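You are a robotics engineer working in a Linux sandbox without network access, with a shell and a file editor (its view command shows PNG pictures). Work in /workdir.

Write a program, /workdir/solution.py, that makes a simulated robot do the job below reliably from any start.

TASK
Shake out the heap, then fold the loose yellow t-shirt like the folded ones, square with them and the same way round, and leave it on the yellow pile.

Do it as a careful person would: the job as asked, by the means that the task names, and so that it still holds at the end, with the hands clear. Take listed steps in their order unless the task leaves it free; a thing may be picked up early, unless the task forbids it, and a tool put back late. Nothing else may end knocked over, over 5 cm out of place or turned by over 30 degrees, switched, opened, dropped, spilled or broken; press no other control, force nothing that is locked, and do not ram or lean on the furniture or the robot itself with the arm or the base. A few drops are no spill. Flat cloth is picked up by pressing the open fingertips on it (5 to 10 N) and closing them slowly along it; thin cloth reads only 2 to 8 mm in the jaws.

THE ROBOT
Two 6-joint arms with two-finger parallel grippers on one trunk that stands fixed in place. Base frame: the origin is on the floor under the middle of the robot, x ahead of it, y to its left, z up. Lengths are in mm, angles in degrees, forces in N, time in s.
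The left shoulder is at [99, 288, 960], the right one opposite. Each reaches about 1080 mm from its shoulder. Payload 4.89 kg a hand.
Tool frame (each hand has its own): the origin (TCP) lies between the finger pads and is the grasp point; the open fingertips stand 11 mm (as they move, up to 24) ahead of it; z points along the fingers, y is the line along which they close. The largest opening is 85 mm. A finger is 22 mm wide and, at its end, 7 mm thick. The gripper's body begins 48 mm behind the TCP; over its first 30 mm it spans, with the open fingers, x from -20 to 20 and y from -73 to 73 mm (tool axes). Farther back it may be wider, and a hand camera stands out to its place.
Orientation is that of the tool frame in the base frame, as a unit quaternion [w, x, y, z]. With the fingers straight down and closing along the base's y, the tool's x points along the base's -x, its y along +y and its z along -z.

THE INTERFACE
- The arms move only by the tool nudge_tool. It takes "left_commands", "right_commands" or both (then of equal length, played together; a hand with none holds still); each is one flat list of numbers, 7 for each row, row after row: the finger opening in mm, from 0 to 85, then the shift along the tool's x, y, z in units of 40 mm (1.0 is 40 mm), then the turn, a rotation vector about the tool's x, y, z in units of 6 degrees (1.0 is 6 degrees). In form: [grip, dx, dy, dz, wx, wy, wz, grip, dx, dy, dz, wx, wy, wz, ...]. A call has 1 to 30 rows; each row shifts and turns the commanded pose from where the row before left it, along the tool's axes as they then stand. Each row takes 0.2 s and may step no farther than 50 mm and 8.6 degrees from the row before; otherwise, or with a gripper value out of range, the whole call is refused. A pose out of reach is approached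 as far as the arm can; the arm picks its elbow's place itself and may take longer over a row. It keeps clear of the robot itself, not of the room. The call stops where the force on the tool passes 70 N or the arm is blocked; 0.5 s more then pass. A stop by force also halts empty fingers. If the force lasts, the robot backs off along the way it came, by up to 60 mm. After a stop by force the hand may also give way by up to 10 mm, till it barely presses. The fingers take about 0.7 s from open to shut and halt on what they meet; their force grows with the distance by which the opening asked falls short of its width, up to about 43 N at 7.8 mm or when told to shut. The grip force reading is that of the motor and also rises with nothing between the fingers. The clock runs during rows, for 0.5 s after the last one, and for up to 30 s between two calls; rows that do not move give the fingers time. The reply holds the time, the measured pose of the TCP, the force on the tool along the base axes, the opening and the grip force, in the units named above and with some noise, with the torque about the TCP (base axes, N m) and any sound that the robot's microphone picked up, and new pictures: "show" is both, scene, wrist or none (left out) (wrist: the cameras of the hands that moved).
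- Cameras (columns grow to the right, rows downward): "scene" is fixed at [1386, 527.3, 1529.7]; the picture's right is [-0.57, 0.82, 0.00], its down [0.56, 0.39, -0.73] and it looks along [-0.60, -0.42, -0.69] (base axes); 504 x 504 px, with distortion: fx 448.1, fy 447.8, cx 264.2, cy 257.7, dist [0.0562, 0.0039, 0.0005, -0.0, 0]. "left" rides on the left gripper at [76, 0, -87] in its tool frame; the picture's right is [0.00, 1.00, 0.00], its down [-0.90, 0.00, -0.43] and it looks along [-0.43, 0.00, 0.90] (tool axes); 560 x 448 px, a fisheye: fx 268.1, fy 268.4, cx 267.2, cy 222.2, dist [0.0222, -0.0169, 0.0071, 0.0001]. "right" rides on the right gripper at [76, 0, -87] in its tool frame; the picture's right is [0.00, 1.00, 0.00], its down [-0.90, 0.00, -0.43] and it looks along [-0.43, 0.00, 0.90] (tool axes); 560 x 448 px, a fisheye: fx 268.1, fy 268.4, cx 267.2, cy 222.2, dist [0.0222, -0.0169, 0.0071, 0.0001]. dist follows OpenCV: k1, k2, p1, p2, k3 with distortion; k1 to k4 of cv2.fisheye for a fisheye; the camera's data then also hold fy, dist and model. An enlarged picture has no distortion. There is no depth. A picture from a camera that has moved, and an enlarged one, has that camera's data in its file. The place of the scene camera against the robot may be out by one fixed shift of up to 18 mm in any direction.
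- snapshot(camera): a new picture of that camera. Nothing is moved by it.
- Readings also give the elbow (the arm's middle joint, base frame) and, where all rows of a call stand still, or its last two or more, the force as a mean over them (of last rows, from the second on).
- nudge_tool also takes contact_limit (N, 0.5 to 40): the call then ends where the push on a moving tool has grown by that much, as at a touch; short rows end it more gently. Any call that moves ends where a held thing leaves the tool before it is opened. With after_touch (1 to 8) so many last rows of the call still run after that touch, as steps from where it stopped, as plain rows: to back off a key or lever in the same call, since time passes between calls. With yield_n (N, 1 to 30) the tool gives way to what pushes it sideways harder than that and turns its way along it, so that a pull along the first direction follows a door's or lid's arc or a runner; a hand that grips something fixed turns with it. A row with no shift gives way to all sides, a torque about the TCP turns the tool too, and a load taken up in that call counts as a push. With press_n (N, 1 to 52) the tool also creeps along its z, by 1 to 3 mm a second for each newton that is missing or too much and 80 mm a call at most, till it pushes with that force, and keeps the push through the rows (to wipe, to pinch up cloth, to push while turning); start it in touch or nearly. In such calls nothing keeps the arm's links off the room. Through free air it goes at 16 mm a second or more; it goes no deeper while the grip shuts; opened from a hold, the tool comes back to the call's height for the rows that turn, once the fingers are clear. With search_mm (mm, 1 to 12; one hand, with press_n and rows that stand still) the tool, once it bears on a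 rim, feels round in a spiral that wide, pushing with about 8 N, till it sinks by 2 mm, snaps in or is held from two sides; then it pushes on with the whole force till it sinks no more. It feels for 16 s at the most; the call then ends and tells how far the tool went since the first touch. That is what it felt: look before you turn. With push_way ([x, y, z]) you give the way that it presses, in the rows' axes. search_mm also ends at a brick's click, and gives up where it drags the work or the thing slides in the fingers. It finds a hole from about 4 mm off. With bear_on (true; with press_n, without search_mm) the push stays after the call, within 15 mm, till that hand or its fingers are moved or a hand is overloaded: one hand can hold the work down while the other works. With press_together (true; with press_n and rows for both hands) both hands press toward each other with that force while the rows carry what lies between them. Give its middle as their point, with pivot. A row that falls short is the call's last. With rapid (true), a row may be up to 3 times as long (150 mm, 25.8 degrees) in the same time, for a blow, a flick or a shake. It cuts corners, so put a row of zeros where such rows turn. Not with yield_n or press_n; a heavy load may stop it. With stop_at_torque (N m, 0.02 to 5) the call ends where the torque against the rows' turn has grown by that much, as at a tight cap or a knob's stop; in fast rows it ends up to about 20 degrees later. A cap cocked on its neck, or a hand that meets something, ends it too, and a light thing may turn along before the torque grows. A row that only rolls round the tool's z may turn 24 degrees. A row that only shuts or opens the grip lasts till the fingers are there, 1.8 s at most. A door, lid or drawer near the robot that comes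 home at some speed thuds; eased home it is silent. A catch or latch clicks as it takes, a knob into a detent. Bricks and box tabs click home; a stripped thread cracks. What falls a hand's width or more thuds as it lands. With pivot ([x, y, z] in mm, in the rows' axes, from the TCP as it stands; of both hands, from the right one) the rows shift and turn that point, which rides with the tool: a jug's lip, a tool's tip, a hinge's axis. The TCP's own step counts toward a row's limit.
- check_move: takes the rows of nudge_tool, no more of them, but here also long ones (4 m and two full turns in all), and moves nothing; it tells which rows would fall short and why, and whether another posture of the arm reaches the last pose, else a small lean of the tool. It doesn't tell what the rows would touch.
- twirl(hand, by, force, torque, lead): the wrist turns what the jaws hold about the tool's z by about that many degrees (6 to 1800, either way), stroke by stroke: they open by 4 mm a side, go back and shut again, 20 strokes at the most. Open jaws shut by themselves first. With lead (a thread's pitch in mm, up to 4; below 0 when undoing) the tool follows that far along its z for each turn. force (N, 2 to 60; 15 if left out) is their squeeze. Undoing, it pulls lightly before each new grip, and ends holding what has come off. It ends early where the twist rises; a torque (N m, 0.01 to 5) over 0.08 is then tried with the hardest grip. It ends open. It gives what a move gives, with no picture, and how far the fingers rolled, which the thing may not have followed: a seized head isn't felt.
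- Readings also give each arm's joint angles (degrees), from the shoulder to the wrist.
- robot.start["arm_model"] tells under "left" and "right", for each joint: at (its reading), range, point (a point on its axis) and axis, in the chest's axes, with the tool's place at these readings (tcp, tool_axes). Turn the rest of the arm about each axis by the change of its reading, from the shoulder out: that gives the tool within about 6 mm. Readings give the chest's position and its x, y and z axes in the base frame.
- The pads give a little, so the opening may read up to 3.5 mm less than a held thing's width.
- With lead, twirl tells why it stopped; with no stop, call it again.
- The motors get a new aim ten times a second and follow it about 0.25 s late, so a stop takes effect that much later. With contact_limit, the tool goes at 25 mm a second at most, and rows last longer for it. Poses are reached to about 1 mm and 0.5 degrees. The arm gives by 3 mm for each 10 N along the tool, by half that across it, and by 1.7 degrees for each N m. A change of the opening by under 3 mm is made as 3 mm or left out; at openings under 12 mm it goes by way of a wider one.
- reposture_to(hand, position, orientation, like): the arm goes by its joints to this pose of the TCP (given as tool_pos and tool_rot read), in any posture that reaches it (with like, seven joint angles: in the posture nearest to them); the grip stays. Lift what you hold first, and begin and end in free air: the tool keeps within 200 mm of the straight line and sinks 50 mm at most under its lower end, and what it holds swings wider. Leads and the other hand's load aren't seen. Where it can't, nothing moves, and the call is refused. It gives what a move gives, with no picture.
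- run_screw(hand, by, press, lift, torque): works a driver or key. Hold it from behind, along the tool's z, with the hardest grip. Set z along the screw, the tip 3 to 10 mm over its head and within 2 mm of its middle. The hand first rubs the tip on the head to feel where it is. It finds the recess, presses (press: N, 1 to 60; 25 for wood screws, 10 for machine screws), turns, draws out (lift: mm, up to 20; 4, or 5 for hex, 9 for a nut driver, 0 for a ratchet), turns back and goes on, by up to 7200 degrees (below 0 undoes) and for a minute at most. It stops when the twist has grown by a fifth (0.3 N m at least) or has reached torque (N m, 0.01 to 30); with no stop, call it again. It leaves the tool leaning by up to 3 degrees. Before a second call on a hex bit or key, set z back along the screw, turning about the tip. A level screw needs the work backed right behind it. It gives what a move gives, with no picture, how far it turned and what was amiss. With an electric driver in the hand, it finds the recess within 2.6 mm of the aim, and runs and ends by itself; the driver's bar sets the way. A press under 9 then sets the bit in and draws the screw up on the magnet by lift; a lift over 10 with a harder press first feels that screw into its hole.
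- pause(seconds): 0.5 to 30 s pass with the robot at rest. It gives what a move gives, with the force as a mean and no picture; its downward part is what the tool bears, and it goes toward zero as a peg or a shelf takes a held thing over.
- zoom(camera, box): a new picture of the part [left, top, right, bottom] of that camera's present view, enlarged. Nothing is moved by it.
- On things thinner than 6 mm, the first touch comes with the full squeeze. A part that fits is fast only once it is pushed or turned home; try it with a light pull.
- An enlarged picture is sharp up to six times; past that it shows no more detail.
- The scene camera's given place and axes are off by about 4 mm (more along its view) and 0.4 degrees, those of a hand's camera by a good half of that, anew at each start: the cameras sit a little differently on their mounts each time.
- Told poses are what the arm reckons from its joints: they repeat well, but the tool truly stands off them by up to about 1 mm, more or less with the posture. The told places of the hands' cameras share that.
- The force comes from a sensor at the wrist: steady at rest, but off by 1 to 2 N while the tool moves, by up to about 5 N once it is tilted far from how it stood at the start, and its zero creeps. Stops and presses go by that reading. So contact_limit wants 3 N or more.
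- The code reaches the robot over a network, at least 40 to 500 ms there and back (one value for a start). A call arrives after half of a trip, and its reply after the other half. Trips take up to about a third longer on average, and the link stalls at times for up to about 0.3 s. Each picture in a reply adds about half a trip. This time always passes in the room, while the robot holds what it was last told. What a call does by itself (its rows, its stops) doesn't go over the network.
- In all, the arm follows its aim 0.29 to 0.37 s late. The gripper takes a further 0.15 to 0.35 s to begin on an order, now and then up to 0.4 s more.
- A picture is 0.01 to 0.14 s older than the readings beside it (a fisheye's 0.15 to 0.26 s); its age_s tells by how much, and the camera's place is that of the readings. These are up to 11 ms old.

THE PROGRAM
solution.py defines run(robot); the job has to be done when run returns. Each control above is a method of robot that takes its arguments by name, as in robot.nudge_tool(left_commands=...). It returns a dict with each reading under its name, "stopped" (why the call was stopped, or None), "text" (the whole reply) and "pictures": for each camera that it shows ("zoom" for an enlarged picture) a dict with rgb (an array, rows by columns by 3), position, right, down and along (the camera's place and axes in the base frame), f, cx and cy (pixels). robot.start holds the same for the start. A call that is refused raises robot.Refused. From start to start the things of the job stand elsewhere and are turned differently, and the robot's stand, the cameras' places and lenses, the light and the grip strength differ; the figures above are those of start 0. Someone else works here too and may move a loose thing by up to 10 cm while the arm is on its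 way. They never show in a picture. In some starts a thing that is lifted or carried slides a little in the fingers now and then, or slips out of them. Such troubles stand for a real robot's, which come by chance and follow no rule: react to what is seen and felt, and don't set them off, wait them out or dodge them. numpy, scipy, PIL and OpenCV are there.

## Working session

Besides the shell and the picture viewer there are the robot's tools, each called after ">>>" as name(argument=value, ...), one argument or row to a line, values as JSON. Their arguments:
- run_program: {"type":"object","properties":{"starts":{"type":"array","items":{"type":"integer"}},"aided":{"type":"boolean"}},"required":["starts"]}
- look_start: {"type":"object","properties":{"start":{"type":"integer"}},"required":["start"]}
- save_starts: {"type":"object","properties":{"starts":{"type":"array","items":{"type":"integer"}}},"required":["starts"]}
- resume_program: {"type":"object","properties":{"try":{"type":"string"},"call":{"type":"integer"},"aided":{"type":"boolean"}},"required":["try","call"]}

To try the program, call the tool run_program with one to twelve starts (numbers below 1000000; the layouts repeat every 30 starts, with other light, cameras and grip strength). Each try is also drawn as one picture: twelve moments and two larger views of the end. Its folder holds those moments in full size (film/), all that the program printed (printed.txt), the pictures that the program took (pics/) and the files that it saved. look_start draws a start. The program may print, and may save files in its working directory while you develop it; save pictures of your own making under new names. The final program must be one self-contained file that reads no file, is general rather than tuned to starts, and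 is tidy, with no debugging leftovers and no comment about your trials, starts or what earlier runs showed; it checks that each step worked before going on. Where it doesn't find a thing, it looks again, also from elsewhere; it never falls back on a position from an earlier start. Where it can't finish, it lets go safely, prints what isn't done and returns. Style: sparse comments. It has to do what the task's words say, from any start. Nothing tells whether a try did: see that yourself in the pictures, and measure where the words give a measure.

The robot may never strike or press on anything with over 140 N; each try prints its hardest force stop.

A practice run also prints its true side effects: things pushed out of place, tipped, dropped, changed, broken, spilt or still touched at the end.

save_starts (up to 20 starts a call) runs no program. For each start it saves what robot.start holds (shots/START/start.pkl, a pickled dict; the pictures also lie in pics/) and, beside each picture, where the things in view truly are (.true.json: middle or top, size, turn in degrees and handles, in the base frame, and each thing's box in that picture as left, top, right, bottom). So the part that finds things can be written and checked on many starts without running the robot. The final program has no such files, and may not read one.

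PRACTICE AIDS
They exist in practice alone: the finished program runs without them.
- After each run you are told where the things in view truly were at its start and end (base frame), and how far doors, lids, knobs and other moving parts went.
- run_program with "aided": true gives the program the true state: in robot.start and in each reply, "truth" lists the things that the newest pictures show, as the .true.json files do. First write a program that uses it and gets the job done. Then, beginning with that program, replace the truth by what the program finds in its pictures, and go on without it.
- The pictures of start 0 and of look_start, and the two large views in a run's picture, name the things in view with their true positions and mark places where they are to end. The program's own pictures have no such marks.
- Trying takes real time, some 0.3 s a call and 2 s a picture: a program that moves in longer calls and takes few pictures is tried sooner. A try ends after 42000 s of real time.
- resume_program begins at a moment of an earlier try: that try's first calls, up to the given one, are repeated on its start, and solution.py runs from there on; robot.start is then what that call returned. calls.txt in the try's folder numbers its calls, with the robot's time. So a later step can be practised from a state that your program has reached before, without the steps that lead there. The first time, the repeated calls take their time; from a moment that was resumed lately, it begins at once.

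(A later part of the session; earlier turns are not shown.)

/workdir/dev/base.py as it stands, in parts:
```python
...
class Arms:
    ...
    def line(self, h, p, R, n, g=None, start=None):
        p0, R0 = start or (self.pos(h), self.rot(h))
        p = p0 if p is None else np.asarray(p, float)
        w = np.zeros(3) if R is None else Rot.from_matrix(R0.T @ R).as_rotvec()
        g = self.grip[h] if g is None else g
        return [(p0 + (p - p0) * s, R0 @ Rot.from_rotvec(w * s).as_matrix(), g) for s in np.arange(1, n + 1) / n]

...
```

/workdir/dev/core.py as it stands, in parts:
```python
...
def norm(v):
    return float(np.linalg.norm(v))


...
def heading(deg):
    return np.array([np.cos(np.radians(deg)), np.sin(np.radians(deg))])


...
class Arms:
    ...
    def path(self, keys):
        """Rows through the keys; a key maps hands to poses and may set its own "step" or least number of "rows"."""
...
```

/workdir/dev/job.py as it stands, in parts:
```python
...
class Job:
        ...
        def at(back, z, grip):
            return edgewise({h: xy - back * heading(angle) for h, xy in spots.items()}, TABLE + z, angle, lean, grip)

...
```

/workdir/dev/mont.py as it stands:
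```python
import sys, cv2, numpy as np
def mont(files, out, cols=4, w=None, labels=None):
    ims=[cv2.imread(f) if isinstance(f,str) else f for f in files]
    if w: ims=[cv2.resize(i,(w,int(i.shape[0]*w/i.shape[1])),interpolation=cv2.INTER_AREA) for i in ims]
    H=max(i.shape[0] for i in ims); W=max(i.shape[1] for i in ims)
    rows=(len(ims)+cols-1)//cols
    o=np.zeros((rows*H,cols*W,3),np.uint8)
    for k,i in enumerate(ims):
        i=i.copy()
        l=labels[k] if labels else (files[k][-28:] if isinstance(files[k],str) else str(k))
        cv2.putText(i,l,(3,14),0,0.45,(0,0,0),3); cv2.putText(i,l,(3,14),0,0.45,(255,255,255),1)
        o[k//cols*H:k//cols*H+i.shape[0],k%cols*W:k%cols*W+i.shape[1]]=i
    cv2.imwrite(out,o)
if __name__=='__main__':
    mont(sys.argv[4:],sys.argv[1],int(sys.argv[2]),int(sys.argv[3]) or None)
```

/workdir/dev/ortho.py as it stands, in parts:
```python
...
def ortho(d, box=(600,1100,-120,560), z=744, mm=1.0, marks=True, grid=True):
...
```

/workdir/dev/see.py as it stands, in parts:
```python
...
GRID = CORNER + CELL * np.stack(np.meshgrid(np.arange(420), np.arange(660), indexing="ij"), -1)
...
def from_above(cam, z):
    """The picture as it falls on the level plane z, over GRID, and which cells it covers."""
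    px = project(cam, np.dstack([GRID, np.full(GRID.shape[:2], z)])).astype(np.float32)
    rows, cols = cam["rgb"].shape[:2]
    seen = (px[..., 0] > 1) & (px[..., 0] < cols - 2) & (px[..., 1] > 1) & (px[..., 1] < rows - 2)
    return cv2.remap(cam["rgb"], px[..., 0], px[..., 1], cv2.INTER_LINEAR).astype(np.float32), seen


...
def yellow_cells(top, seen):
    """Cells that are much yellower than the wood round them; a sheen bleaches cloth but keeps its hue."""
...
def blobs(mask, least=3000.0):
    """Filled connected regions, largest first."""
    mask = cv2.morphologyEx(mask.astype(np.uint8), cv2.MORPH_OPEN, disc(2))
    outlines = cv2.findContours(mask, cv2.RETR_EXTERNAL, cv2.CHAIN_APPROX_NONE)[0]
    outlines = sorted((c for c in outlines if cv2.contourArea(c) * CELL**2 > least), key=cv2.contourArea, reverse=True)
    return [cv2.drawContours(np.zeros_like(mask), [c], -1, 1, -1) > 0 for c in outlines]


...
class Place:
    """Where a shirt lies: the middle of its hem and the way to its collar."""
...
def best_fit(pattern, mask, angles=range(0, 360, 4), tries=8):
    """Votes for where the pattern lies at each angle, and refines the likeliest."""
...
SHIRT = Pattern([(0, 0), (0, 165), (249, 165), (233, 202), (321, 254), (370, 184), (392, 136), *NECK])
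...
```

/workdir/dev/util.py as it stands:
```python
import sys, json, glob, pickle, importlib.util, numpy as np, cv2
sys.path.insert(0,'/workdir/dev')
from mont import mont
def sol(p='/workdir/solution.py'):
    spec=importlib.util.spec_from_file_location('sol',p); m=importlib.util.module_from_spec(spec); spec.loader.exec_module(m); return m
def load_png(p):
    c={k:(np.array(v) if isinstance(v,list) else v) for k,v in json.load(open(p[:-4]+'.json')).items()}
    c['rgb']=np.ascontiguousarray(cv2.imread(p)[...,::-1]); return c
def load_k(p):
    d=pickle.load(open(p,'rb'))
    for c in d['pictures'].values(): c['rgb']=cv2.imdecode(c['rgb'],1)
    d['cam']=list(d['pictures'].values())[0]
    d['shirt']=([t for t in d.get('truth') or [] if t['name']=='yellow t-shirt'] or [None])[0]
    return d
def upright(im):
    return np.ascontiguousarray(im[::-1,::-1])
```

View /workdir/view/a.png

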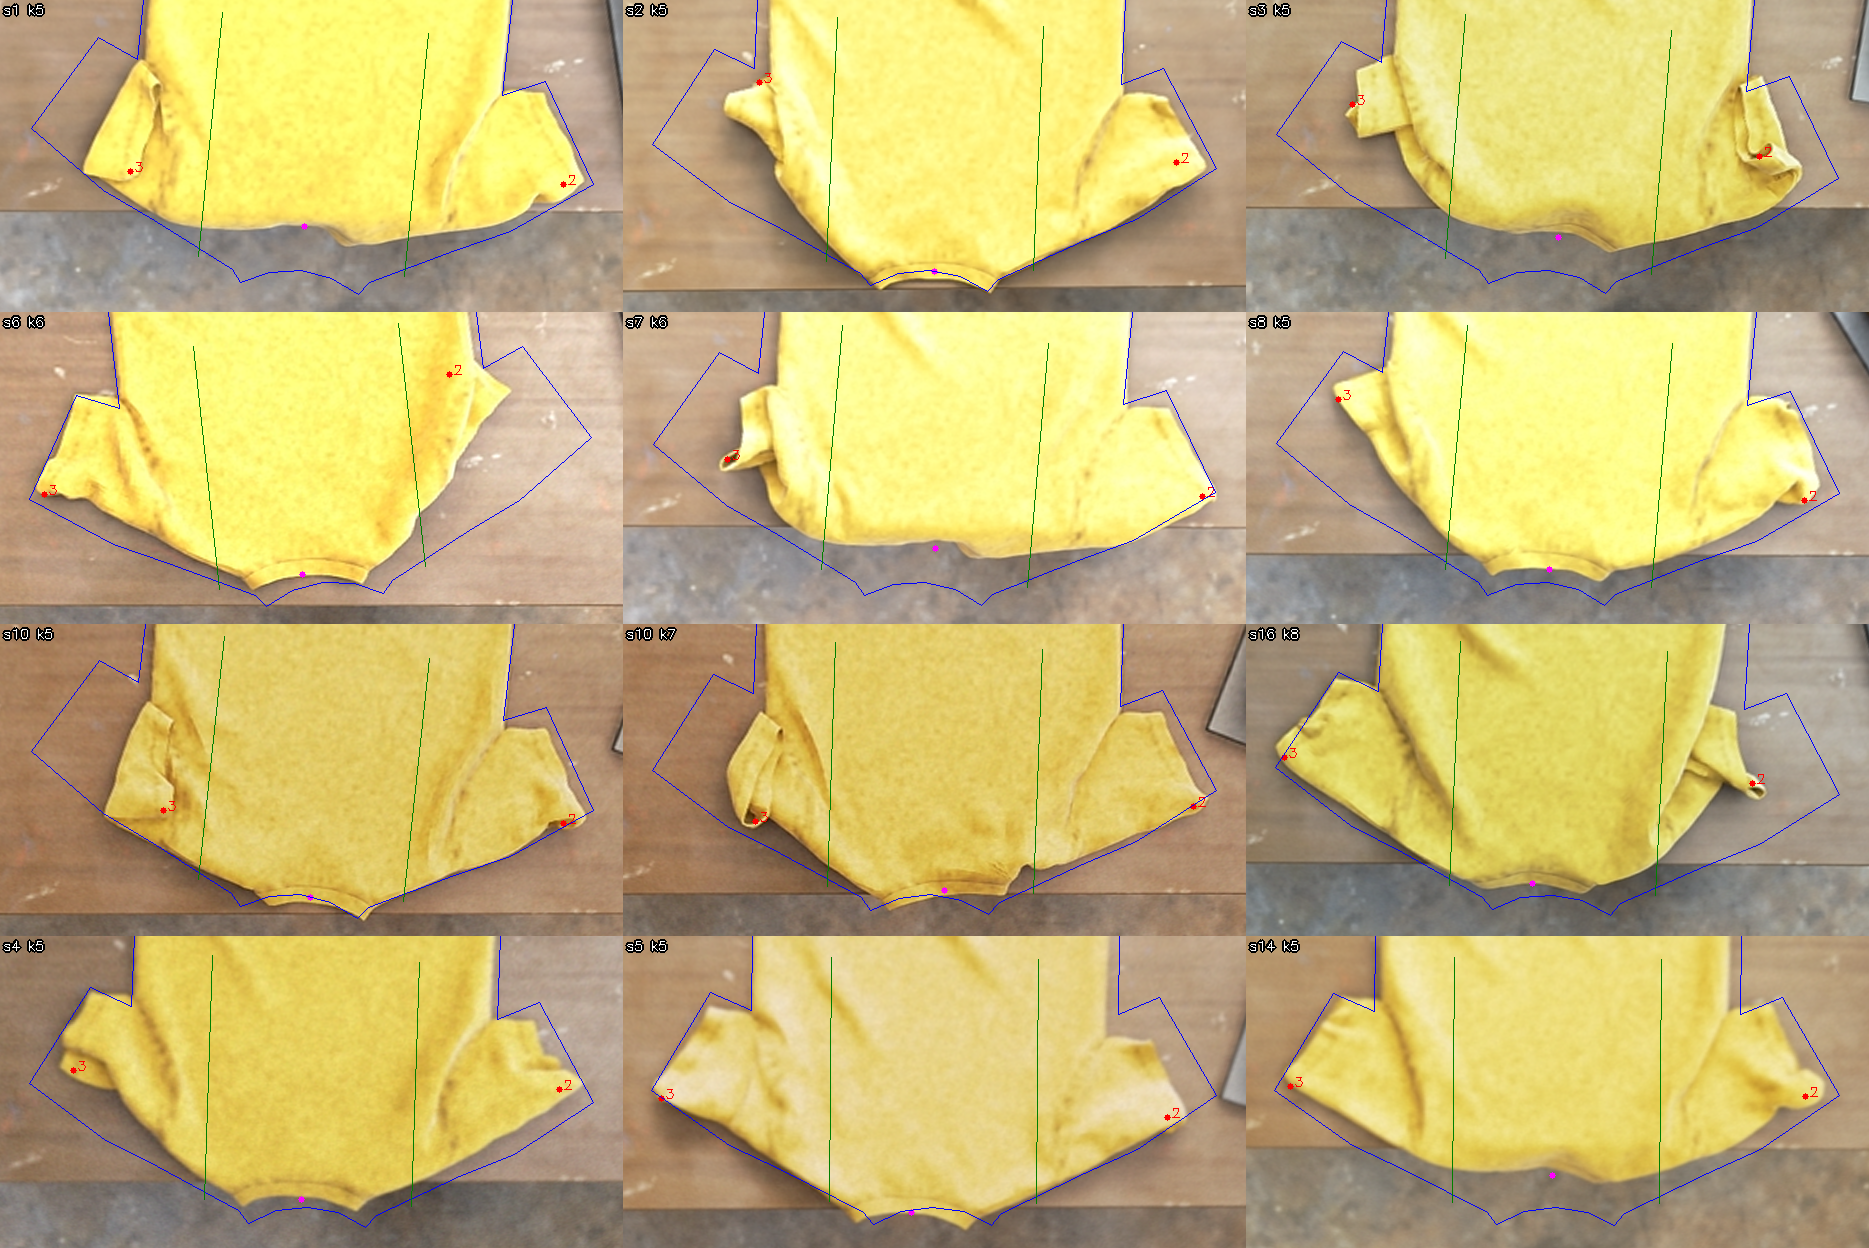

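```bash
cd /workdir; ls runs/015_start7/*.pkl | tail -8; cat > dev/t.py <<'E'
import sys; sys.path.insert(0,'/workdir/dev')
from util import *
ims=[];L=[]
for s in (7,14,15):
  for f in sorted(glob.glob(f'runs/015_start{s}/k*.pkl'))[-4:]:
    if 'half.pkl' in f: continue
    d=load_k(f); ims.append(cv2.resize(d['cam']['rgb'][...,::-1],(600,480))); L.append(f[9:])
mont(ims,'view/a.png',3,None,L)
E
python dev/t.py; grep -v "^      T" runs/015_start7/log.txt | tail -14 | cut -c1-220
```

```text
runs/015_start7/k10_clamp_scene.pkl
runs/015_start7/k11_half_scene.pkl
runs/015_start7/k12_pile.pkl
runs/015_start7/k13_half.pkl
runs/015_start7/k14_clamp_scene.pkl
runs/015_start7/k15_carry_scene.pkl
runs/015_start7/k16_end.pkl
runs/015_start7/k17_end_scene.pkl
PIC 13 half t=None ([[731, 181, 754], [717, 143, 747], [695, 94, 755], [696, 210, 754]], [699.0, 168.0, 781.0], 0.22, 804.0)
packet [562.6, 169.2] -1.74 length 176.77 width 174.7 178.71 out 4.78
deep 20.39
  call n=30/30  t=158.2 (+7.2, real 19) l [699, 520, 1100] e1 F[0, 0, 0] g85.3 r [530, 169, 752] e2 F[4, -2, -1] g85.3 
  call n=2/2  t=159.3 (+1.1, real 3) l [699, 520, 1100] e1 F[0, 0, 0] g85.3 r [580, 167, 752] e2 F[3, -2, -1] g85.3 
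PIC 14 clamp_scene t=None ([[731, 181, 754], [717, 143, 747], [695, 94, 755], [696, 210, 754]], [699.0, 168.0, 781.0], 0.22, 804.0)
  call n=9/9  t=163.1 (+3.8, real 97) l [699, 520, 1100] e1 F[0, 0, 0] g85.3 r [560, 168, 759] e2 F[4, -2, -1] g3.5 
  call n=18/18  t=167.4 (+4.3, real 104) l [700, 520, 1100] e1 F[0, 0, -1] g85.3 r [855, -248, 993] e1 F[3, -2, 0] g3.5 
PIC 15 carry_scene t=None ([[877, -210, 842], [885, -233, 829], [856, -268, 810], [869, -189, 867]], [947.0, -186.0, 806.0], 0.13, 998.0)
  call n=30/30  t=174.9 (+7.5, real 83) l [700, 370, 1076] e1 F[0, 0, 0] g85.3 r [765, -301, 998] e1 F[1, -1, 0] g85.3 
  call n=17/17  t=179.0 (+4.1, real 8) l [700, 200, 1048] e2 F[0, 0, 0] g85.3 r [846, -266, 1079] e1 F[0, 0, 0] g85.3 
PIC 16 end t=None ([[837, -240, 807], [855, -260, 793], [828, -287, 788], [818, -224, 806]], [920.0, -215.0, 792.0], 0.24, 844.0)
pile [798.6, -275.6] 27.24 433.02 0.97 4420.0
PIC 17 end_scene t=None ([[837, -240, 807], [855, -260, 793], [828, -287, 788], [818, -224, 806]], [920.0, -215.0, 792.0], 0.24, 844.0)
```

View /workdir/view/a.png

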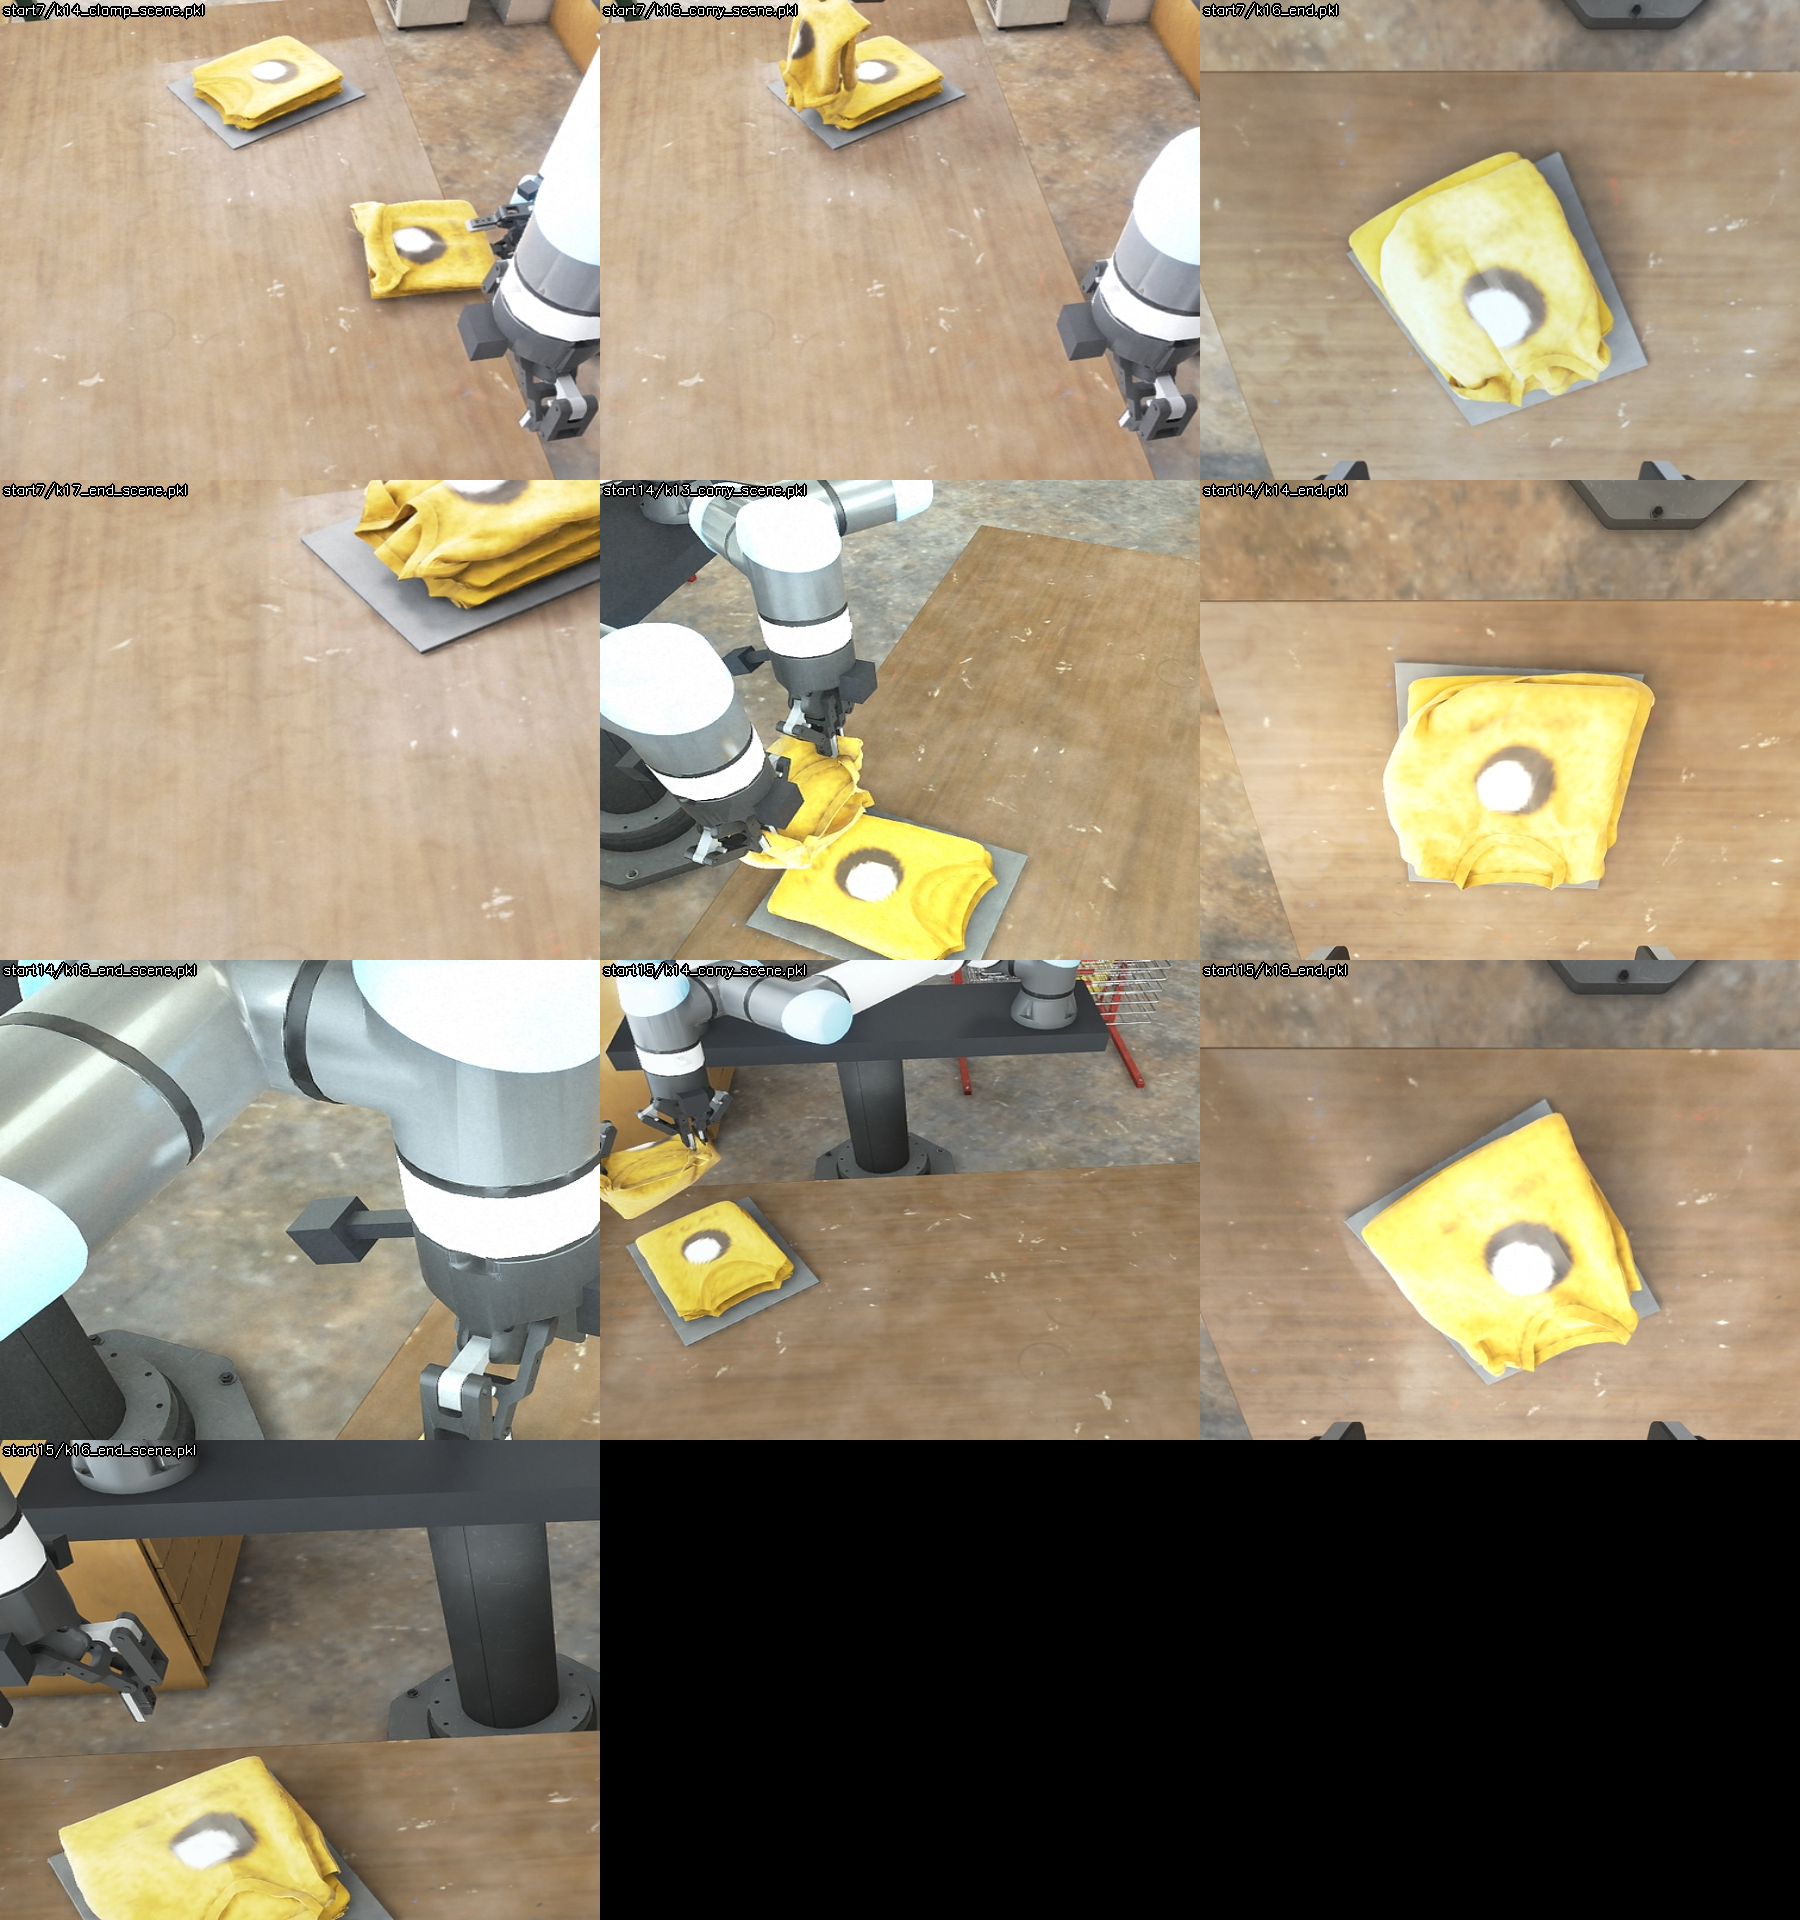

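```bash
cd /workdir; cat > dev/t.py <<'E'
import sys; sys.path.insert(0,'/workdir/dev')
from util import *
S=sol()
piles=[]
for s in range(20):
    t=json.load(open(glob.glob(f'shots/{s}/pics/*scene*.true.json')[0]))['things']
    f=sorted([x for x in t if x['name'].startswith('folded')],key=lambda x:-x['centre'][2])
    h=[x for x in t if x['name']=='yellow t-shirt'][0]
    p=f[0]; a=p['yaw']+90
    P=S.Place(np.array(p['centre'][:2])-325*S.heading(a),a); piles.append((P.origin.tolist(),a))
    far=max(v for v in range(200,600,5) if S.norm(P.at((v,72))-[60,420])<1085)
    print(s,p['centre'],p['size'],round(a),len(f),[round(x['yaw']+90) for x in f],'fold',P.at((211,0)).round(),'far',far,'heap',h['centre'],[x['name'] for x in t if 'yellow' not in x['name']])
json.dump(piles,open('dev/piles.json','w'))
E
python dev/t.py; cat dev/mock.py | head -120
```

```text
0 [816.0, -196.0, 777.0] [189.0, 229.0, 21.0] -17 2 [-17, -19] fold [ 707. -163.] far 465 heap [796.0, 349.0, 772.0] []
1 [759.0, -213.0, 777.0] [189.0, 229.0, 21.0] 10 2 [10, 7] fold [ 647. -233.] far 595 heap [794.0, 331.0, 772.0] ['shirt board']
2 [793.0, -280.0, 777.0] [189.0, 229.0, 21.0] -13 2 [-13, -16] fold [ 682. -254.] far 440 heap [794.0, 331.0, 772.0] ['shirt board']
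"""Crude single-layer cloth + kinematic robot, to catch bugs and reach errors."""
import sys, os, pickle, time, importlib.util
import numpy as np, cv2, scipy.sparse as sp
from scipy.spatial.transform import Rotation as Rot
sys.path.insert(0,'/workdir/dev')
import core as C
HALF=np.array([(170,0),(170,290),(215,270),(262,370),(170,420),(70,450),(0,430)],float)
try:
    from shape import HALF
except ImportError: pass
OUT=np.vstack([HALF,HALF[::-1]*[-1,1]])
class Cloth:
    def __init__(s,h=20.):
        U,V=np.meshgrid(np.arange(-15,16)*h,np.arange(0,28)*h,indexing='ij')
        o=OUT.astype(np.float32)
        d=np.array([[cv2.pointPolygonTest(o,(float(u),float(v)),True) for u,v in zip(a,b)] for a,b in zip(U,V)])
        ins=d>-h*.55
        P=np.stack([U,V],-1)
        dense=np.vstack([np.linspace(a,b,60) for a,b in zip(OUT,np.roll(OUT,-1,0))])
        for i,j in zip(*np.nonzero(ins&(d<h*.45))): P[i,j]=dense[np.argmin(np.linalg.norm(dense-P[i,j],axis=1))]
        idx=-np.ones(U.shape,int); idx[ins]=np.arange(ins.sum()); s.uv=P[ins]
        for c in OUT: s.uv[np.argmin(np.linalg.norm(s.uv-c,axis=1))]=c
        E=[];W=[]
        pad=np.pad(idx,2,constant_values=-1)
        for (a,b),w in (((1,0),1),((0,1),1),((1,1),.3),((1,-1),.3),((2,0),.004),((0,2),.004)):
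            o2=pad[2+a:2+a+idx.shape[0],2+b:2+b+idx.shape[1]]; m=(idx>=0)&(o2>=0)
            E+=list(zip(idx[m],o2[m])); W+=[w]*m.sum()
        E=np.array(E); s.W=np.array(W)*4e5; n=len(s.uv)
        s.D=sp.csr_matrix((np.r_[np.ones(len(E)),-np.ones(len(E))],(np.r_[np.arange(len(E)),np.arange(len(E))],E.T.ravel())),shape=(len(E),n))
        s.L0=np.linalg.norm(s.D@s.uv,axis=1); s.DtW=(s.D.T@sp.diags(s.W)).tocsr(); s.K=(s.DtW@s.D).toarray()
        T=[]
        for i in range(idx.shape[0]-1):
            for j in range(idx.shape[1]-1):
                q=[k for k in (idx[i,j],idx[i+1,j],idx[i+1,j+1],idx[i,j+1]) if k>=0]
                if len(q)>=3: T.append(q[:3])
                if len(q)==4: T.append([q[0],q[2],q[3]])
        s.T=np.array(T); s.x=np.c_[s.uv,np.zeros(n)]; s.v=np.zeros((n,3)); s.pins={}; s.dt=0.01; s.factor(); s.lam=np.zeros((n,3)); s.rise=np.zeros(n)
    def factor(s):
        A=s.K+np.eye(len(s.x))/s.dt**2
        for ids,_ in s.pins.values(): A[ids,ids]+=1e7
        s.Ai=np.linalg.inv(A).astype(np.float64)
    def step(s,tools,floor):
        dt=s.dt; y=s.x+dt*s.v*0.97+[0,0,-9810*dt*dt]; x=y+s.lam; zf=floor(s.x)
        for it in range(4):
            d=s.D@x; d*=(s.L0/np.sqrt((d*d).sum(1)+1e-9))[:,None]
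            b=(y+s.lam)/dt**2+s.DtW@d
            for h,(ids,loc) in s.pins.items():
                p,R=tools[h]; b[ids]+=1e7*(p+loc@R.T)
            x=s.Ai@b
            nz=np.maximum(0,s.lam[:,2]+(zf-x[:,2])); t=s.lam[:,:2]-(x-s.x)[:,:2]
            t*=np.minimum(1,0.6*nz/(np.linalg.norm(t,axis=1)+1e-9))[:,None]
            new=np.c_[t,nz]; x=x+(new-s.lam); s.lam=new
        s.v=(x-s.x)/dt; s.x=x
        s.rise=np.maximum(s.rise*0.999,0); s.rise+=dt*(x[:,2]>zf+15)
def seg_dist(a,b,c,d):
    t=np.linspace(0,1,12)[:,None]
    return np.linalg.norm((a+t*(b-a))[:,None]-(c+t*(d-c))[None],axis=2).min()
class Robot:
    class Refused(Exception): pass
    def __init__(s,start,seed):
        s.rng=np.random.default_rng(seed)
        st=pickle.load(open(f'/workdir/shots/{start}/start.pkl','rb')); s.cams=st['pictures']
        import json
        T=[t for c in ('scene','right') for t in json.load(open(f'/workdir/shots/{start}/pics/000_{c}.true.json'))['things']]
        t=T[0]; s.pile=(np.array(t['top'][:2])+112*C.heading(t['yaw']),t['yaw']+90)
        s.tools={h:(np.array(st[h+'_tool_pos']),C.DOWN.copy()) for h in C.HANDS}; s.g={h:85. for h in C.HANDS}; s.t=0; s.calls=0
        s.c=Cloth(); c=s.c; k=s.rng.integers(len(c.x)); c.x=c.x-c.x[k]+[800,340,1300]+s.rng.normal(0,1,c.x.shape)
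        c.pins={'x':(np.array([k]),np.zeros((1,3)))}; c.factor()
        for z in np.r_[np.full(150,1300),np.linspace(1300,780,200)]: c.step({'x':(np.array([800,340,z]),np.eye(3))},s.floor)
        c.pins={}; c.factor()
        for i in range(60): c.step({},s.floor)
        if os.environ.get('FLAT'):
            x0,y0,ang,face=map(float,os.environ['FLAT'].split(',')); a=C.heading(ang)
            c.x=np.c_[np.array([x0,y0])+c.uv[:,1:]*a-face*c.uv[:,:1]*C.across(a),np.full(len(c.x),742.)]; c.v*=0; c.lam*=0
        s.start=s.reply(None,['scene','left','right']); s.film=[]
    def floor(s,x):
        on=(x[:,0]>597)&(x[:,0]<1400)&(x[:,1]>-580)&(x[:,1]<620)&(x[:,2]>715)
        d=x[:,:2]-s.pile[0]; a=C.heading(s.pile[1])
        pl=(abs(d@a)<115)&(abs(d@C.across(a))<95)&(x[:,2]>770)
        return np.where(pl,790,np.where(on,742,2.))
    def cam(s,name):
        c=dict(s.cams[name])
        if name!='scene':
            p,R=s.tools[name]; c.update(position=p+R@[76,0,-87],right=R@[0,1,0],down=R@[-.902,0,-.431],along=R@[-.431,0,.902])
        return c
    def draw(s,c,shape):
        im=np.full(shape+(3,),(120,115,110),np.uint8)
        def poly(P,col,n=1):
            P=np.array(P,float)
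            if n>1: P=np.vstack([np.linspace(a,b,n) for a,b in zip(P,np.roll(P,-1,0))])
            if n==1 and ((P-c['position'])@c['along']).min()<15: return
            if n>1: P=P[(P-c['position'])@c['along']>15]
            if len(P)>2: cv2.fillPoly(im,[np.clip(C.project(c,P)*16,-1e6,1e6).astype(np.int32)],col,cv2.LINE_8,4)
        poly([(597,-580,740),(1400,-580,740),(1400,620,740),(597,620,740)],(165,125,95),30)
        m,a=s.pile[0],C.heading(s.pile[1]); b=C.across(a)
        def rect(l,w,z): return [(*(m+i*l*a+j*w*b),z) for i,j in ((1,1),(1,-1),(-1,-1),(-1,1))]
        poly(rect(130,110,746),(130,130,135),8)
        for z in (750,765,778): poly([(*(m+(v-325)*a+u*b),z) for v,u in [(211,-90),(211,90),(412,94),(429,62),(440,53),(428,28),(424,0),(428,-28),(440,-53),(429,-62),(412,-94)]],(225,190,45),8)
        for r,o,col in ((42,(0,0),(115,95,85)),(30,(8,-8),(240,235,235))): poly([(*(m+o[0]*a+o[1]*b+r*C.heading(t)),788) for t in range(0,360,20)],col)
        cl=s.c; P=cl.x[cl.T]; N=np.cross(P[:,1]-P[:,0],P[:,2]-P[:,0]); N/=np.linalg.norm(N,axis=1,keepdims=True)+1e-9
        mid=P.mean(1); uv=cl.uv[cl.T].mean(1); fr=((c['position']-mid)*N).sum(1)>0; pr=np.linalg.norm(uv-[0,312],axis=1)
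        for k in np.argsort(np.round(mid[:,2]/6)*100+cl.rise[cl.T].mean(1)):
            col=(240,235,235) if fr[k] and pr[k]<28 else (115,95,85) if fr[k] and pr[k]<42 else (225,190,45)
            poly(P[k],tuple(float(v)*(0.75+0.25*abs(N[k,2])) for v in col))
        return cv2.GaussianBlur(im,(3,3),0)
    def reply(s,stopped,cams=()):
        r=dict(stopped=stopped,text='',time=round(s.t,1),pictures={})
        for h,(p,R) in s.tools.items():
            x,y,z,w=Rot.from_matrix(R).as_quat(); held=h in s.c.pins
            r.update({h+'_tool_pos':p.round(1).tolist(),h+'_tool_rot':[w,x,y,z],h+'_ft_force':[0,0,0.],h+'_finger_gap':max(s.g[h],5. if held else 0),h+'_grip_force':28.})
        for n in cams:
            c=s.cam(n); c['rgb']=s.draw(c,s.cams[n]['rgb'].shape[:2]); r['pictures'][n]=c
        x=s.c.x; near=lambda u:x[np.argmin(np.linalg.norm(s.c.uv-u,axis=1))].round().tolist(); su=HALF[np.argmax(HALF[:,0])]
        r['truth']=[dict(name='yellow t-shirt',own_corners=[near(HALF[0]*[-1,1]),near(HALF[0]),near(su),near(su*[-1,1])],neck=near(HALF[-1]),lies_open=0,top_z=x[:,2].max().round(),centre=x.mean(0).tolist())]
        return r
    def snapshot(s,camera): s.t+=.4; return s.reply(None,[camera])
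    def zoom(s,camera,box):
        s.t+=.4; c=s.cam(camera); l,t,r,b=box
        u=(np.array([l,r,l,r,l,r,(l+r)/2,(l+r)/2])-c['cx'])/c['f']; v=(np.array([t,t,b,b,(t+b)/2,(t+b)/2,t,b])-c['cy'])/c['f']
        if camera!='scene': q=np.hypot(u,v); u,v=u*np.tan(q)/q,v*np.tan(q)/qTraceback (most recent call last):
  File "/workdir/dev/t.py", line 9, in <module>
    p=f[0]; a=p['yaw']+90
      ~^^^
IndexError: list index out of range
```

```bash
cd /workdir; cat > dev/t.py <<'E'
import sys; sys.path.insert(0,'/workdir/dev')
from util import *
S=sol()
piles=[]
for s in range(20):
    t=[x for f in glob.glob(f'shots/{s}/pics/*.true.json') for x in json.load(open(f))['things']]
    f=sorted([x for x in t if x['name'].startswith('folded')],key=lambda x:-x['centre'][2])
    pl=[x for x in t if x['name']=='yellow pile']
    if f: c,a=np.array(f[0]['centre'][:2]),f[0]['yaw']+90
    elif pl: c,a=np.array(pl[0]['top'][:2])+112*S.heading(pl[0]['yaw']),pl[0]['yaw']+90
    else: print(s,'none'); continue
    P=S.Place(c-325*S.heading(a),a); piles.append((P.origin.tolist(),a))
    far=max(v for v in range(200,600,5) if S.norm(P.at((v,72))-[60,420])<1085)
    print(s,c.round(),round(a),len(f),'fold',P.at((211,0)).round(),'far',far,{x['name'] for x in t if 'yellow' not in x['name']}, pl[:1])
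json.dump(piles,open('dev/piles.json','w'))
E
python dev/t.py; sed -n 120,190p dev/mock.py; cat dev/dry_tail.py dev/var12.py dev/setvar.py dev/build.sh
```

```text
0 [ 816. -196.] -17 6 fold [ 707. -163.] far 465 set() [{'name': 'yellow pile', 'top': [856.0, -89.0, 808.0], 'size': [380.0, 240.0], 'yaw': -108.0}]
1 [ 759. -213.] 10 6 fold [ 647. -233.] far 595 {'shirt board'} [{'name': 'yellow pile', 'top': [747.0, -98.0, 808.0], 'size': [380.0, 240.0], 'yaw': -82.0}]
2 [ 793. -280.] -13 6 fold [ 682. -254.] far 440 {'shirt board'} [{'name': 'yellow pile', 'top': [826.0, -170.0, 808.0], 'size': [380.0, 240.0], 'yaw': -104.0}]
3 [ 804. -193.] -9 0 fold [ 692. -175.] far 495 set() [{'name': 'yellow pile', 'top': [822.0, -82.0, 808.0], 'size': [380.0, 240.0], 'yaw': -99.0}]
4 [ 752. -274.] 8 3 fold [ 639. -290.] far 555 set() [{'name': 'yellow pile', 'top': [743.0, -160.0, 808.0], 'size': [380.0, 240.0], 'yaw': -83.0}]
5 [ 776. -264.] -18 6 fold [ 668. -229.] far 455 set() [{'name': 'yellow pile', 'top': [818.0, -157.0, 808.0], 'size': [380.0, 240.0], 'yaw': -109.0}]
6 [ 825. -308.] 16 3 fold [ 715. -339.] far 475 set() [{'name': 'yellow pile', 'top': [800.0, -196.0, 808.0], 'size': [380.0, 240.0], 'yaw': -75.0}]
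7 [ 822. -266.] 27 6 fold [ 720. -318.] far 580 {'shirt board'} [{'name': 'yellow pile', 'top': [777.0, -160.0, 808.0], 'size': [380.0, 240.0], 'yaw': -64.0}]
8 [ 801. -211.] 33 6 fold [ 705. -273.] far 595 {'shirt board'} [{'name': 'yellow pile', 'top': [745.0, -111.0, 808.0], 'size': [380.0, 240.0], 'yaw': -58.0}]
9 [ 828. -223.] 7 0 fold [ 714. -237.] far 500 set() [{'name': 'yellow pile', 'top': [814.0, -112.0, 808.0], 'size': [380.0, 240.0], 'yaw': -83.0}]
10 [ 818. -254.] -20 6 fold [ 711. -215.] far 420 set() [{'name': 'yellow pile', 'top': [865.0, -150.0, 808.0], 'size': [380.0, 240.0], 'yaw': -112.0}]
11 [ 780. -285.] -22 3 fold [ 674. -242.] far 430 set() [{'name': 'yellow pile', 'top': [831.0, -182.0, 808.0], 'size': [380.0, 240.0], 'yaw': -114.0}]
12 [ 802. -290.] 17 0 fold [ 693. -323.] far 525 set() [{'name': 'yellow pile', 'top': [769.0, -183.0, 808.0], 'size': [380.0, 240.0], 'yaw': -73.0}]
13 [ 820. -286.] -3 0 fold [ 706. -280.] far 435 set() [{'name': 'yellow pile', 'top': [826.0, -174.0, 808.0], 'size': [380.0, 240.0], 'yaw': -93.0}]
14 [ 779. -298.] -2 6 fold [ 665. -294.] far 470 {'shirt board'} [{'name': 'yellow pile', 'top': [789.0, -183.0, 808.0], 'size': [380.0, 240.0], 'yaw': -93.0}]
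15 [ 803. -235.] 33 6 fold [ 707. -297.] far 595 {'shirt board'} [{'name': 'yellow pile', 'top': [747.0, -135.0, 808.0], 'size': [380.0, 240.0], 'yaw': -58.0}]
16 [ 809. -258.] 16 6 fold [ 699. -289.] far 535 {'shirt board'} [{'name': 'yellow pile', 'top': [784.0, -146.0, 808.0], 'size': [380.0, 240.0], 'yaw': -75.0}]
17 [ 813. -288.] -14 0 fold [ 702. -260.] far 415 set() [{'name': 'yellow pile', 'top': [840.0, -179.0, 808.0], 'size': [380.0, 240.0], 'yaw': -104.0}]
18 [ 761. -208.] 13 6 fold [ 650. -234.] far 595 {'shirt board'} [{'name': 'yellow pile', 'top': [743.0, -95.0, 808.0], 'size': [380.0, 240.0], 'yaw': -78.0}]
19 [ 776. -193.] -10 6 fold [ 664. -173.] far 515 {'shirt board'} [{'name': 'yellow pile', 'top': [804.0, -81.0, 808.0], 'size': [380.0, 240.0], 'yaw': -101.0}]
        if camera!='scene': q=np.hypot(u,v); u,v=u*np.tan(q)/q,v*np.tan(q)/q
        f=(560 if camera!='scene' else 504)/max(np.ptp(u),np.ptp(v))
        z={k:c[k] for k in('position','right','down','along')}; z.update(f=f,cx=-u.min()*f,cy=-v.min()*f)
        z['rgb']=s.draw(z,(int(np.ptp(v)*f),int(np.ptp(u)*f))); o=s.reply(None); o['pictures']={'zoom':z}; return o
    def pause(s,seconds):
        for i in range(int(seconds*100)): s.c.step(s.tools,s.floor)
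        s.t+=seconds; return s.reply(None)
    def warn(s,*a): print('WARN t=%.1f'%s.t,*a)
    def nudge_tool(s,left_commands=None,right_commands=None,show=None,rapid=False,contact_limit=None,press_n=None,**kw):
        cmd={h:np.reshape(c,(-1,7)) for h,c in (('left',left_commands),('right',right_commands)) if c is not None}
        n=len(list(cmd.values())[0]); assert 1<=n<=30 and all(len(c)==n for c in cmd.values()); k=3 if rapid else 1; s.calls+=1
        assert not(rapid and press_n)
        for c in cmd.values():
            assert np.linalg.norm(c[:,1:4],axis=1).max()*40<=50*k and np.linalg.norm(c[:,4:],axis=1).max()*6<=8.6*k and c[:,0].min()>=0 and c[:,0].max()<=85,c
        stop=None; said=set(); s.__dict__.setdefault('trace',[]).append((round(s.t,1),[{h:(p.copy(),R.copy()) for h,(p,R) in s.tools.items()}]))
        def warn(key,*a):
            if key not in said: said.add(key); s.warn(key,*a)
        for i in range(n):
            old=dict(s.tools)
            for h,c in cmd.items():
                p,R=old[h]; g=c[i,0]; tipz=(p+C.tip_length(s.g[h])*R[:,2])
                if g<15 and s.g[h]>=15: s.wide=getattr(s,'wide',{}); 
                if g>=s.g[h] and g>15: s.__dict__.setdefault('wide',{})[h]=g
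                if g<10 and s.g[h]>=10:
                    loc=(s.c.x-p)@R; w=s.wide.get(h,85)
                    m=np.nonzero((abs(loc[:,0])<16)&(abs(loc[:,1])<w/2+8)&(loc[:,2]<36)&(loc[:,2]>-30))[0]
                    if len(m):
                        l=loc[m]; l[:,2]=np.minimum(l[:,2],20)-np.maximum(0,15-abs(l[:,1]))*.5; l[:,1]*=.3; s.c.pins[h]=(m,l); s.c.factor()
                if g>15 and h in s.c.pins: del s.c.pins[h]; s.c.factor()
                s.g[h]=g
            for j in range(20):
                for h,c in cmd.items():
                    p,R=old[h]; f=(j+1)/20; s.tools[h]=(p+R@c[i,1:4]*40*f,R@cv2.Rodrigues(np.radians(c[i,4:]*6*f))[0])
                if s.c.pins or abs(s.c.v).max()>8: s.c.step(s.tools,s.floor)
            s.t+=.2; L={}; s.trace[-1][1].append({h:(p.copy(),R.copy()) for h,(p,R) in s.tools.items()})
            for h,(p,R) in s.tools.items():
                lean=C.unit(R[:2,2])*np.degrees(np.arccos(np.clip(-R[2,2],-1,1))); rest=C.frame(C.pose((0,0),0,0,lean)).T@R
                q=C.pose(p,p[2],-C.azimuth(rest[:2,0]),lean); d,j6,line=C.arm_shape(h,q); cam=p+R@[76,0,-87]; L[h]=q
                if d>812 or d<135: warn('reach '+h,round(d),q.round())
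                if j6>269: warn('wrist1 '+h,round(j6),q.round())
                a=C.unit(line[1]-line[2]); j6=np.degrees(np.arctan2(a@R[:,1],-a@R[:,0]))
                if abs(j6)>165: warn('j6 '+h,round(j6),q.round())
                e=C.unit((line[3]-C.ARM_BASE[h])[:2])
                if abs(R[:2,2]@C.across(e))>.93: warn('singular '+h,q.round())
                if cam[2]<775 and cam[0]>570: warn('camera low '+h,q.round())
                tip=p+C.tip_length(s.g[h])*R[:,2]; fl=s.floor(np.array([[*tip[:2],800.]]))[0]-2
                if contact_limit and h in cmd and tip[2]<fl: s.tools[h]=(p+[0,0,fl-tip[2]],R); stop='stopped: the force on the tool changed by as much as was asked'
                elif tip[2]<fl-5: warn('below surface '+h,tip.round())
            if contact_limit and len(s.c.pins)==2:
                (a,_),(b,_)=s.c.pins.values()
                if np.linalg.norm(s.c.x[a].mean(0)-s.c.x[b].mean(0))>np.linalg.norm(s.c.uv[a].mean(0)-s.c.uv[b].mean(0)): stop='stopped: the force on the tool changed by as much as was asked'
            gap=C.arms_gap(L)
            if gap<10: warn('arms close',round(gap),s.tools['left'][0].round(),s.tools['right'][0].round())
            if stop: break
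        for j in range(80):
            if s.c.pins or abs(s.c.v).max()>8: s.c.step(s.tools,s.floor)
        s.t+=.9
        top=dict(position=np.array([300,150,1900.]),right=np.array([0,-1,0.]),down=C.unit([-1,0,-.4]),along=C.unit([.4,0,-1]),f=260,cx=140,cy=110)
        im=s.draw(top,(200,280))
        for h,(p,R) in s.tools.items(): cv2.line(im,*[tuple(C.project(top,v).astype(int)) for v in (p,p-200*R[:,2])],(255,0,0) if h=='left' else (0,0,255),2)
        s.film.append((s.t,im[...,::-1]))
        return s.reply(stop,{'both':['scene',*cmd],'scene':['scene'],'wrist':list(cmd)}.get(show,()))
if __name__=='__main__':
    from mont import mont
    start,seed=int(sys.argv[1]),int(sys.argv[2]); d=f'/workdir/mockrun/{seed}'; os.system(f'rm -rf {d}; mkdir -p {d}'); os.chdir(d)
    spec=importlib.util.spec_from_file_location('sol','/workdir/solution.py'); m=importlib.util.module_from_spec(spec); spec.loader.exec_module(m)
    r=Robot(start,seed); t=time.time()
    try: m.run(r)
    finally:
        pickle.dump(r.trace,open('trace.pkl','wb')); print('sim %.0f s, %d calls, real %.0f'%(r.t,r.calls,time.time()-t)); mont([f for _,f in r.film],'film.png',7,230,['%.0f'%t for t,_ in r.film])
_edgewise = edgewise
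def edgewise(hand, xy, z, *a, **k):
    return _edgewise(hand, xy, z + (85 if xy[0] > 640 and xy[1] > -60 else 12 if xy[0] > 620 else 0), *a, **k)


class Fake(Place):
    def half_width(self, a):
        return 93.0


def run(robot):
    log("wall", time.time())
    J = Job(robot); A = J.arms
    J.scene = lambda tag: None
    J.look("x", pile=True)
    k = int(abs(robot.start["left_tool_pos"][0] * 10)) % 3
    for y, ang, st in [((130, 177, "fold"), (210, 184, "collar")), ((170, 170, "fold"), (110, 181, "collar")), ((220, 177, "fold"), (130, 168, "collar"))][k]:
        J.v = dict(J.v, stack=st)
        log("CASE", y, ang, st)
        try:
            p = J.fold_half(Fake((968, y), ang))
            J.look("y")
            if st == "fold":
                J.stack_by_fold(Fake(p.origin - 10 * p.axes[0], p.angle), 229)
                J.look("z")
        except Trouble as e:
            log("TROUBLE", e)
            J.next = []
    log("wall", time.time())
import sys; sys.path.insert(0,'/workdir/dev')
from setvar import setvar
F=[(24,60,54),(14,44,85),(7,36,105)]
starts=[1,2,4,3,5,6,7,8,10,14,15,16]
V=[("B",(18,48),1,F[1],"fold",0),
   ("A",(18,48),0,F[0],"collar",0),
   ("C",(18,48),0,F[1],"fold",0),
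   ("B",(18,48),0,F[0],"fold",0),
   ("C",(10,36),1,F[2],"collar",0),
   ("A",(18,48),1,F[1],"fold",0),
   ("B",(10,36),0,F[2],"fold",0),
   ("C",(18,48),1,F[0],"fold",0),
   ("A",(10,36),0,F[2],"collar",0),
   ("B",(18,48),1,F[1],"collar",0),
   ("C",(18,48),0,F[1],"collar",0),
   ("C",(10,36),0,F[0],"fold",0)]
setvar(starts,["lay","hem","shake","flap","stack","more"],V)
import pickle,re,sys
def setvar(starts,keys,V):
    key=lambda p:int(round(p[0]*10))*10000+int(round(p[1]*10))
    D={key(pickle.load(open(f'/workdir/shots/{s}/start.pkl','rb'))['left_tool_pos']):dict(zip(keys,v)) for s,v in zip(starts,V)}
    assert len(D)==len(starts)
    s=open('/workdir/dev/job.py').read()
    s=re.sub(r'VARIANTS = .*','VARIANTS = '+repr(D),s); open('/workdir/dev/job.py','w').write(s)
cd /workdir; cat dev/core.py dev/dbg.py dev/see.py ${1:-dev/job.py} > solution.py
```

```bash
cd /workdir; cat > dev/t.py <<'E'
import sys; sys.path.insert(0,'/workdir/dev')
from util import *
from ortho import ortho
S=sol()
ims=[];L=[]
for s in (4,5,14,15):
    fs=sorted(glob.glob(f'runs/015_start{s}/k*.pkl'))
    i=[k for k,f in enumerate(fs) if 'side' in f][0]
    for j,f in enumerate(fs[i-1:i+2]):
        d=load_k(f)
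        top,seen=S.from_above(d['cam'],744)
        m=S.blobs(S.yellow_cells(top,seen)&(S.GRID[...,1]>-130)&(S.GRID[...,0]>525))[0]
        im,P=ortho(d,(550,1050,-110,430),mm=1.1,grid=True)
        if j<2:
            fit=S.best_fit(S.SHIRT,m) if j==0 else S.best_fit(S.SHIRT,m,fit.angle+np.arange(-16,17,4))
        cv2.polylines(im,[np.array([P(p) for p in fit.at(S.SHIRT.ring)])],True,(255,0,0),1)
        for u in (93,0,-93): cv2.line(im,P(fit.at((0,u))),P(fit.at((420,u))),(0,128,0),1)
        ims.append(im);L.append(f[9:])
mont(ims,'view/a.png',3,None,L)
E
python dev/t.py
```

```text
(no output)
```

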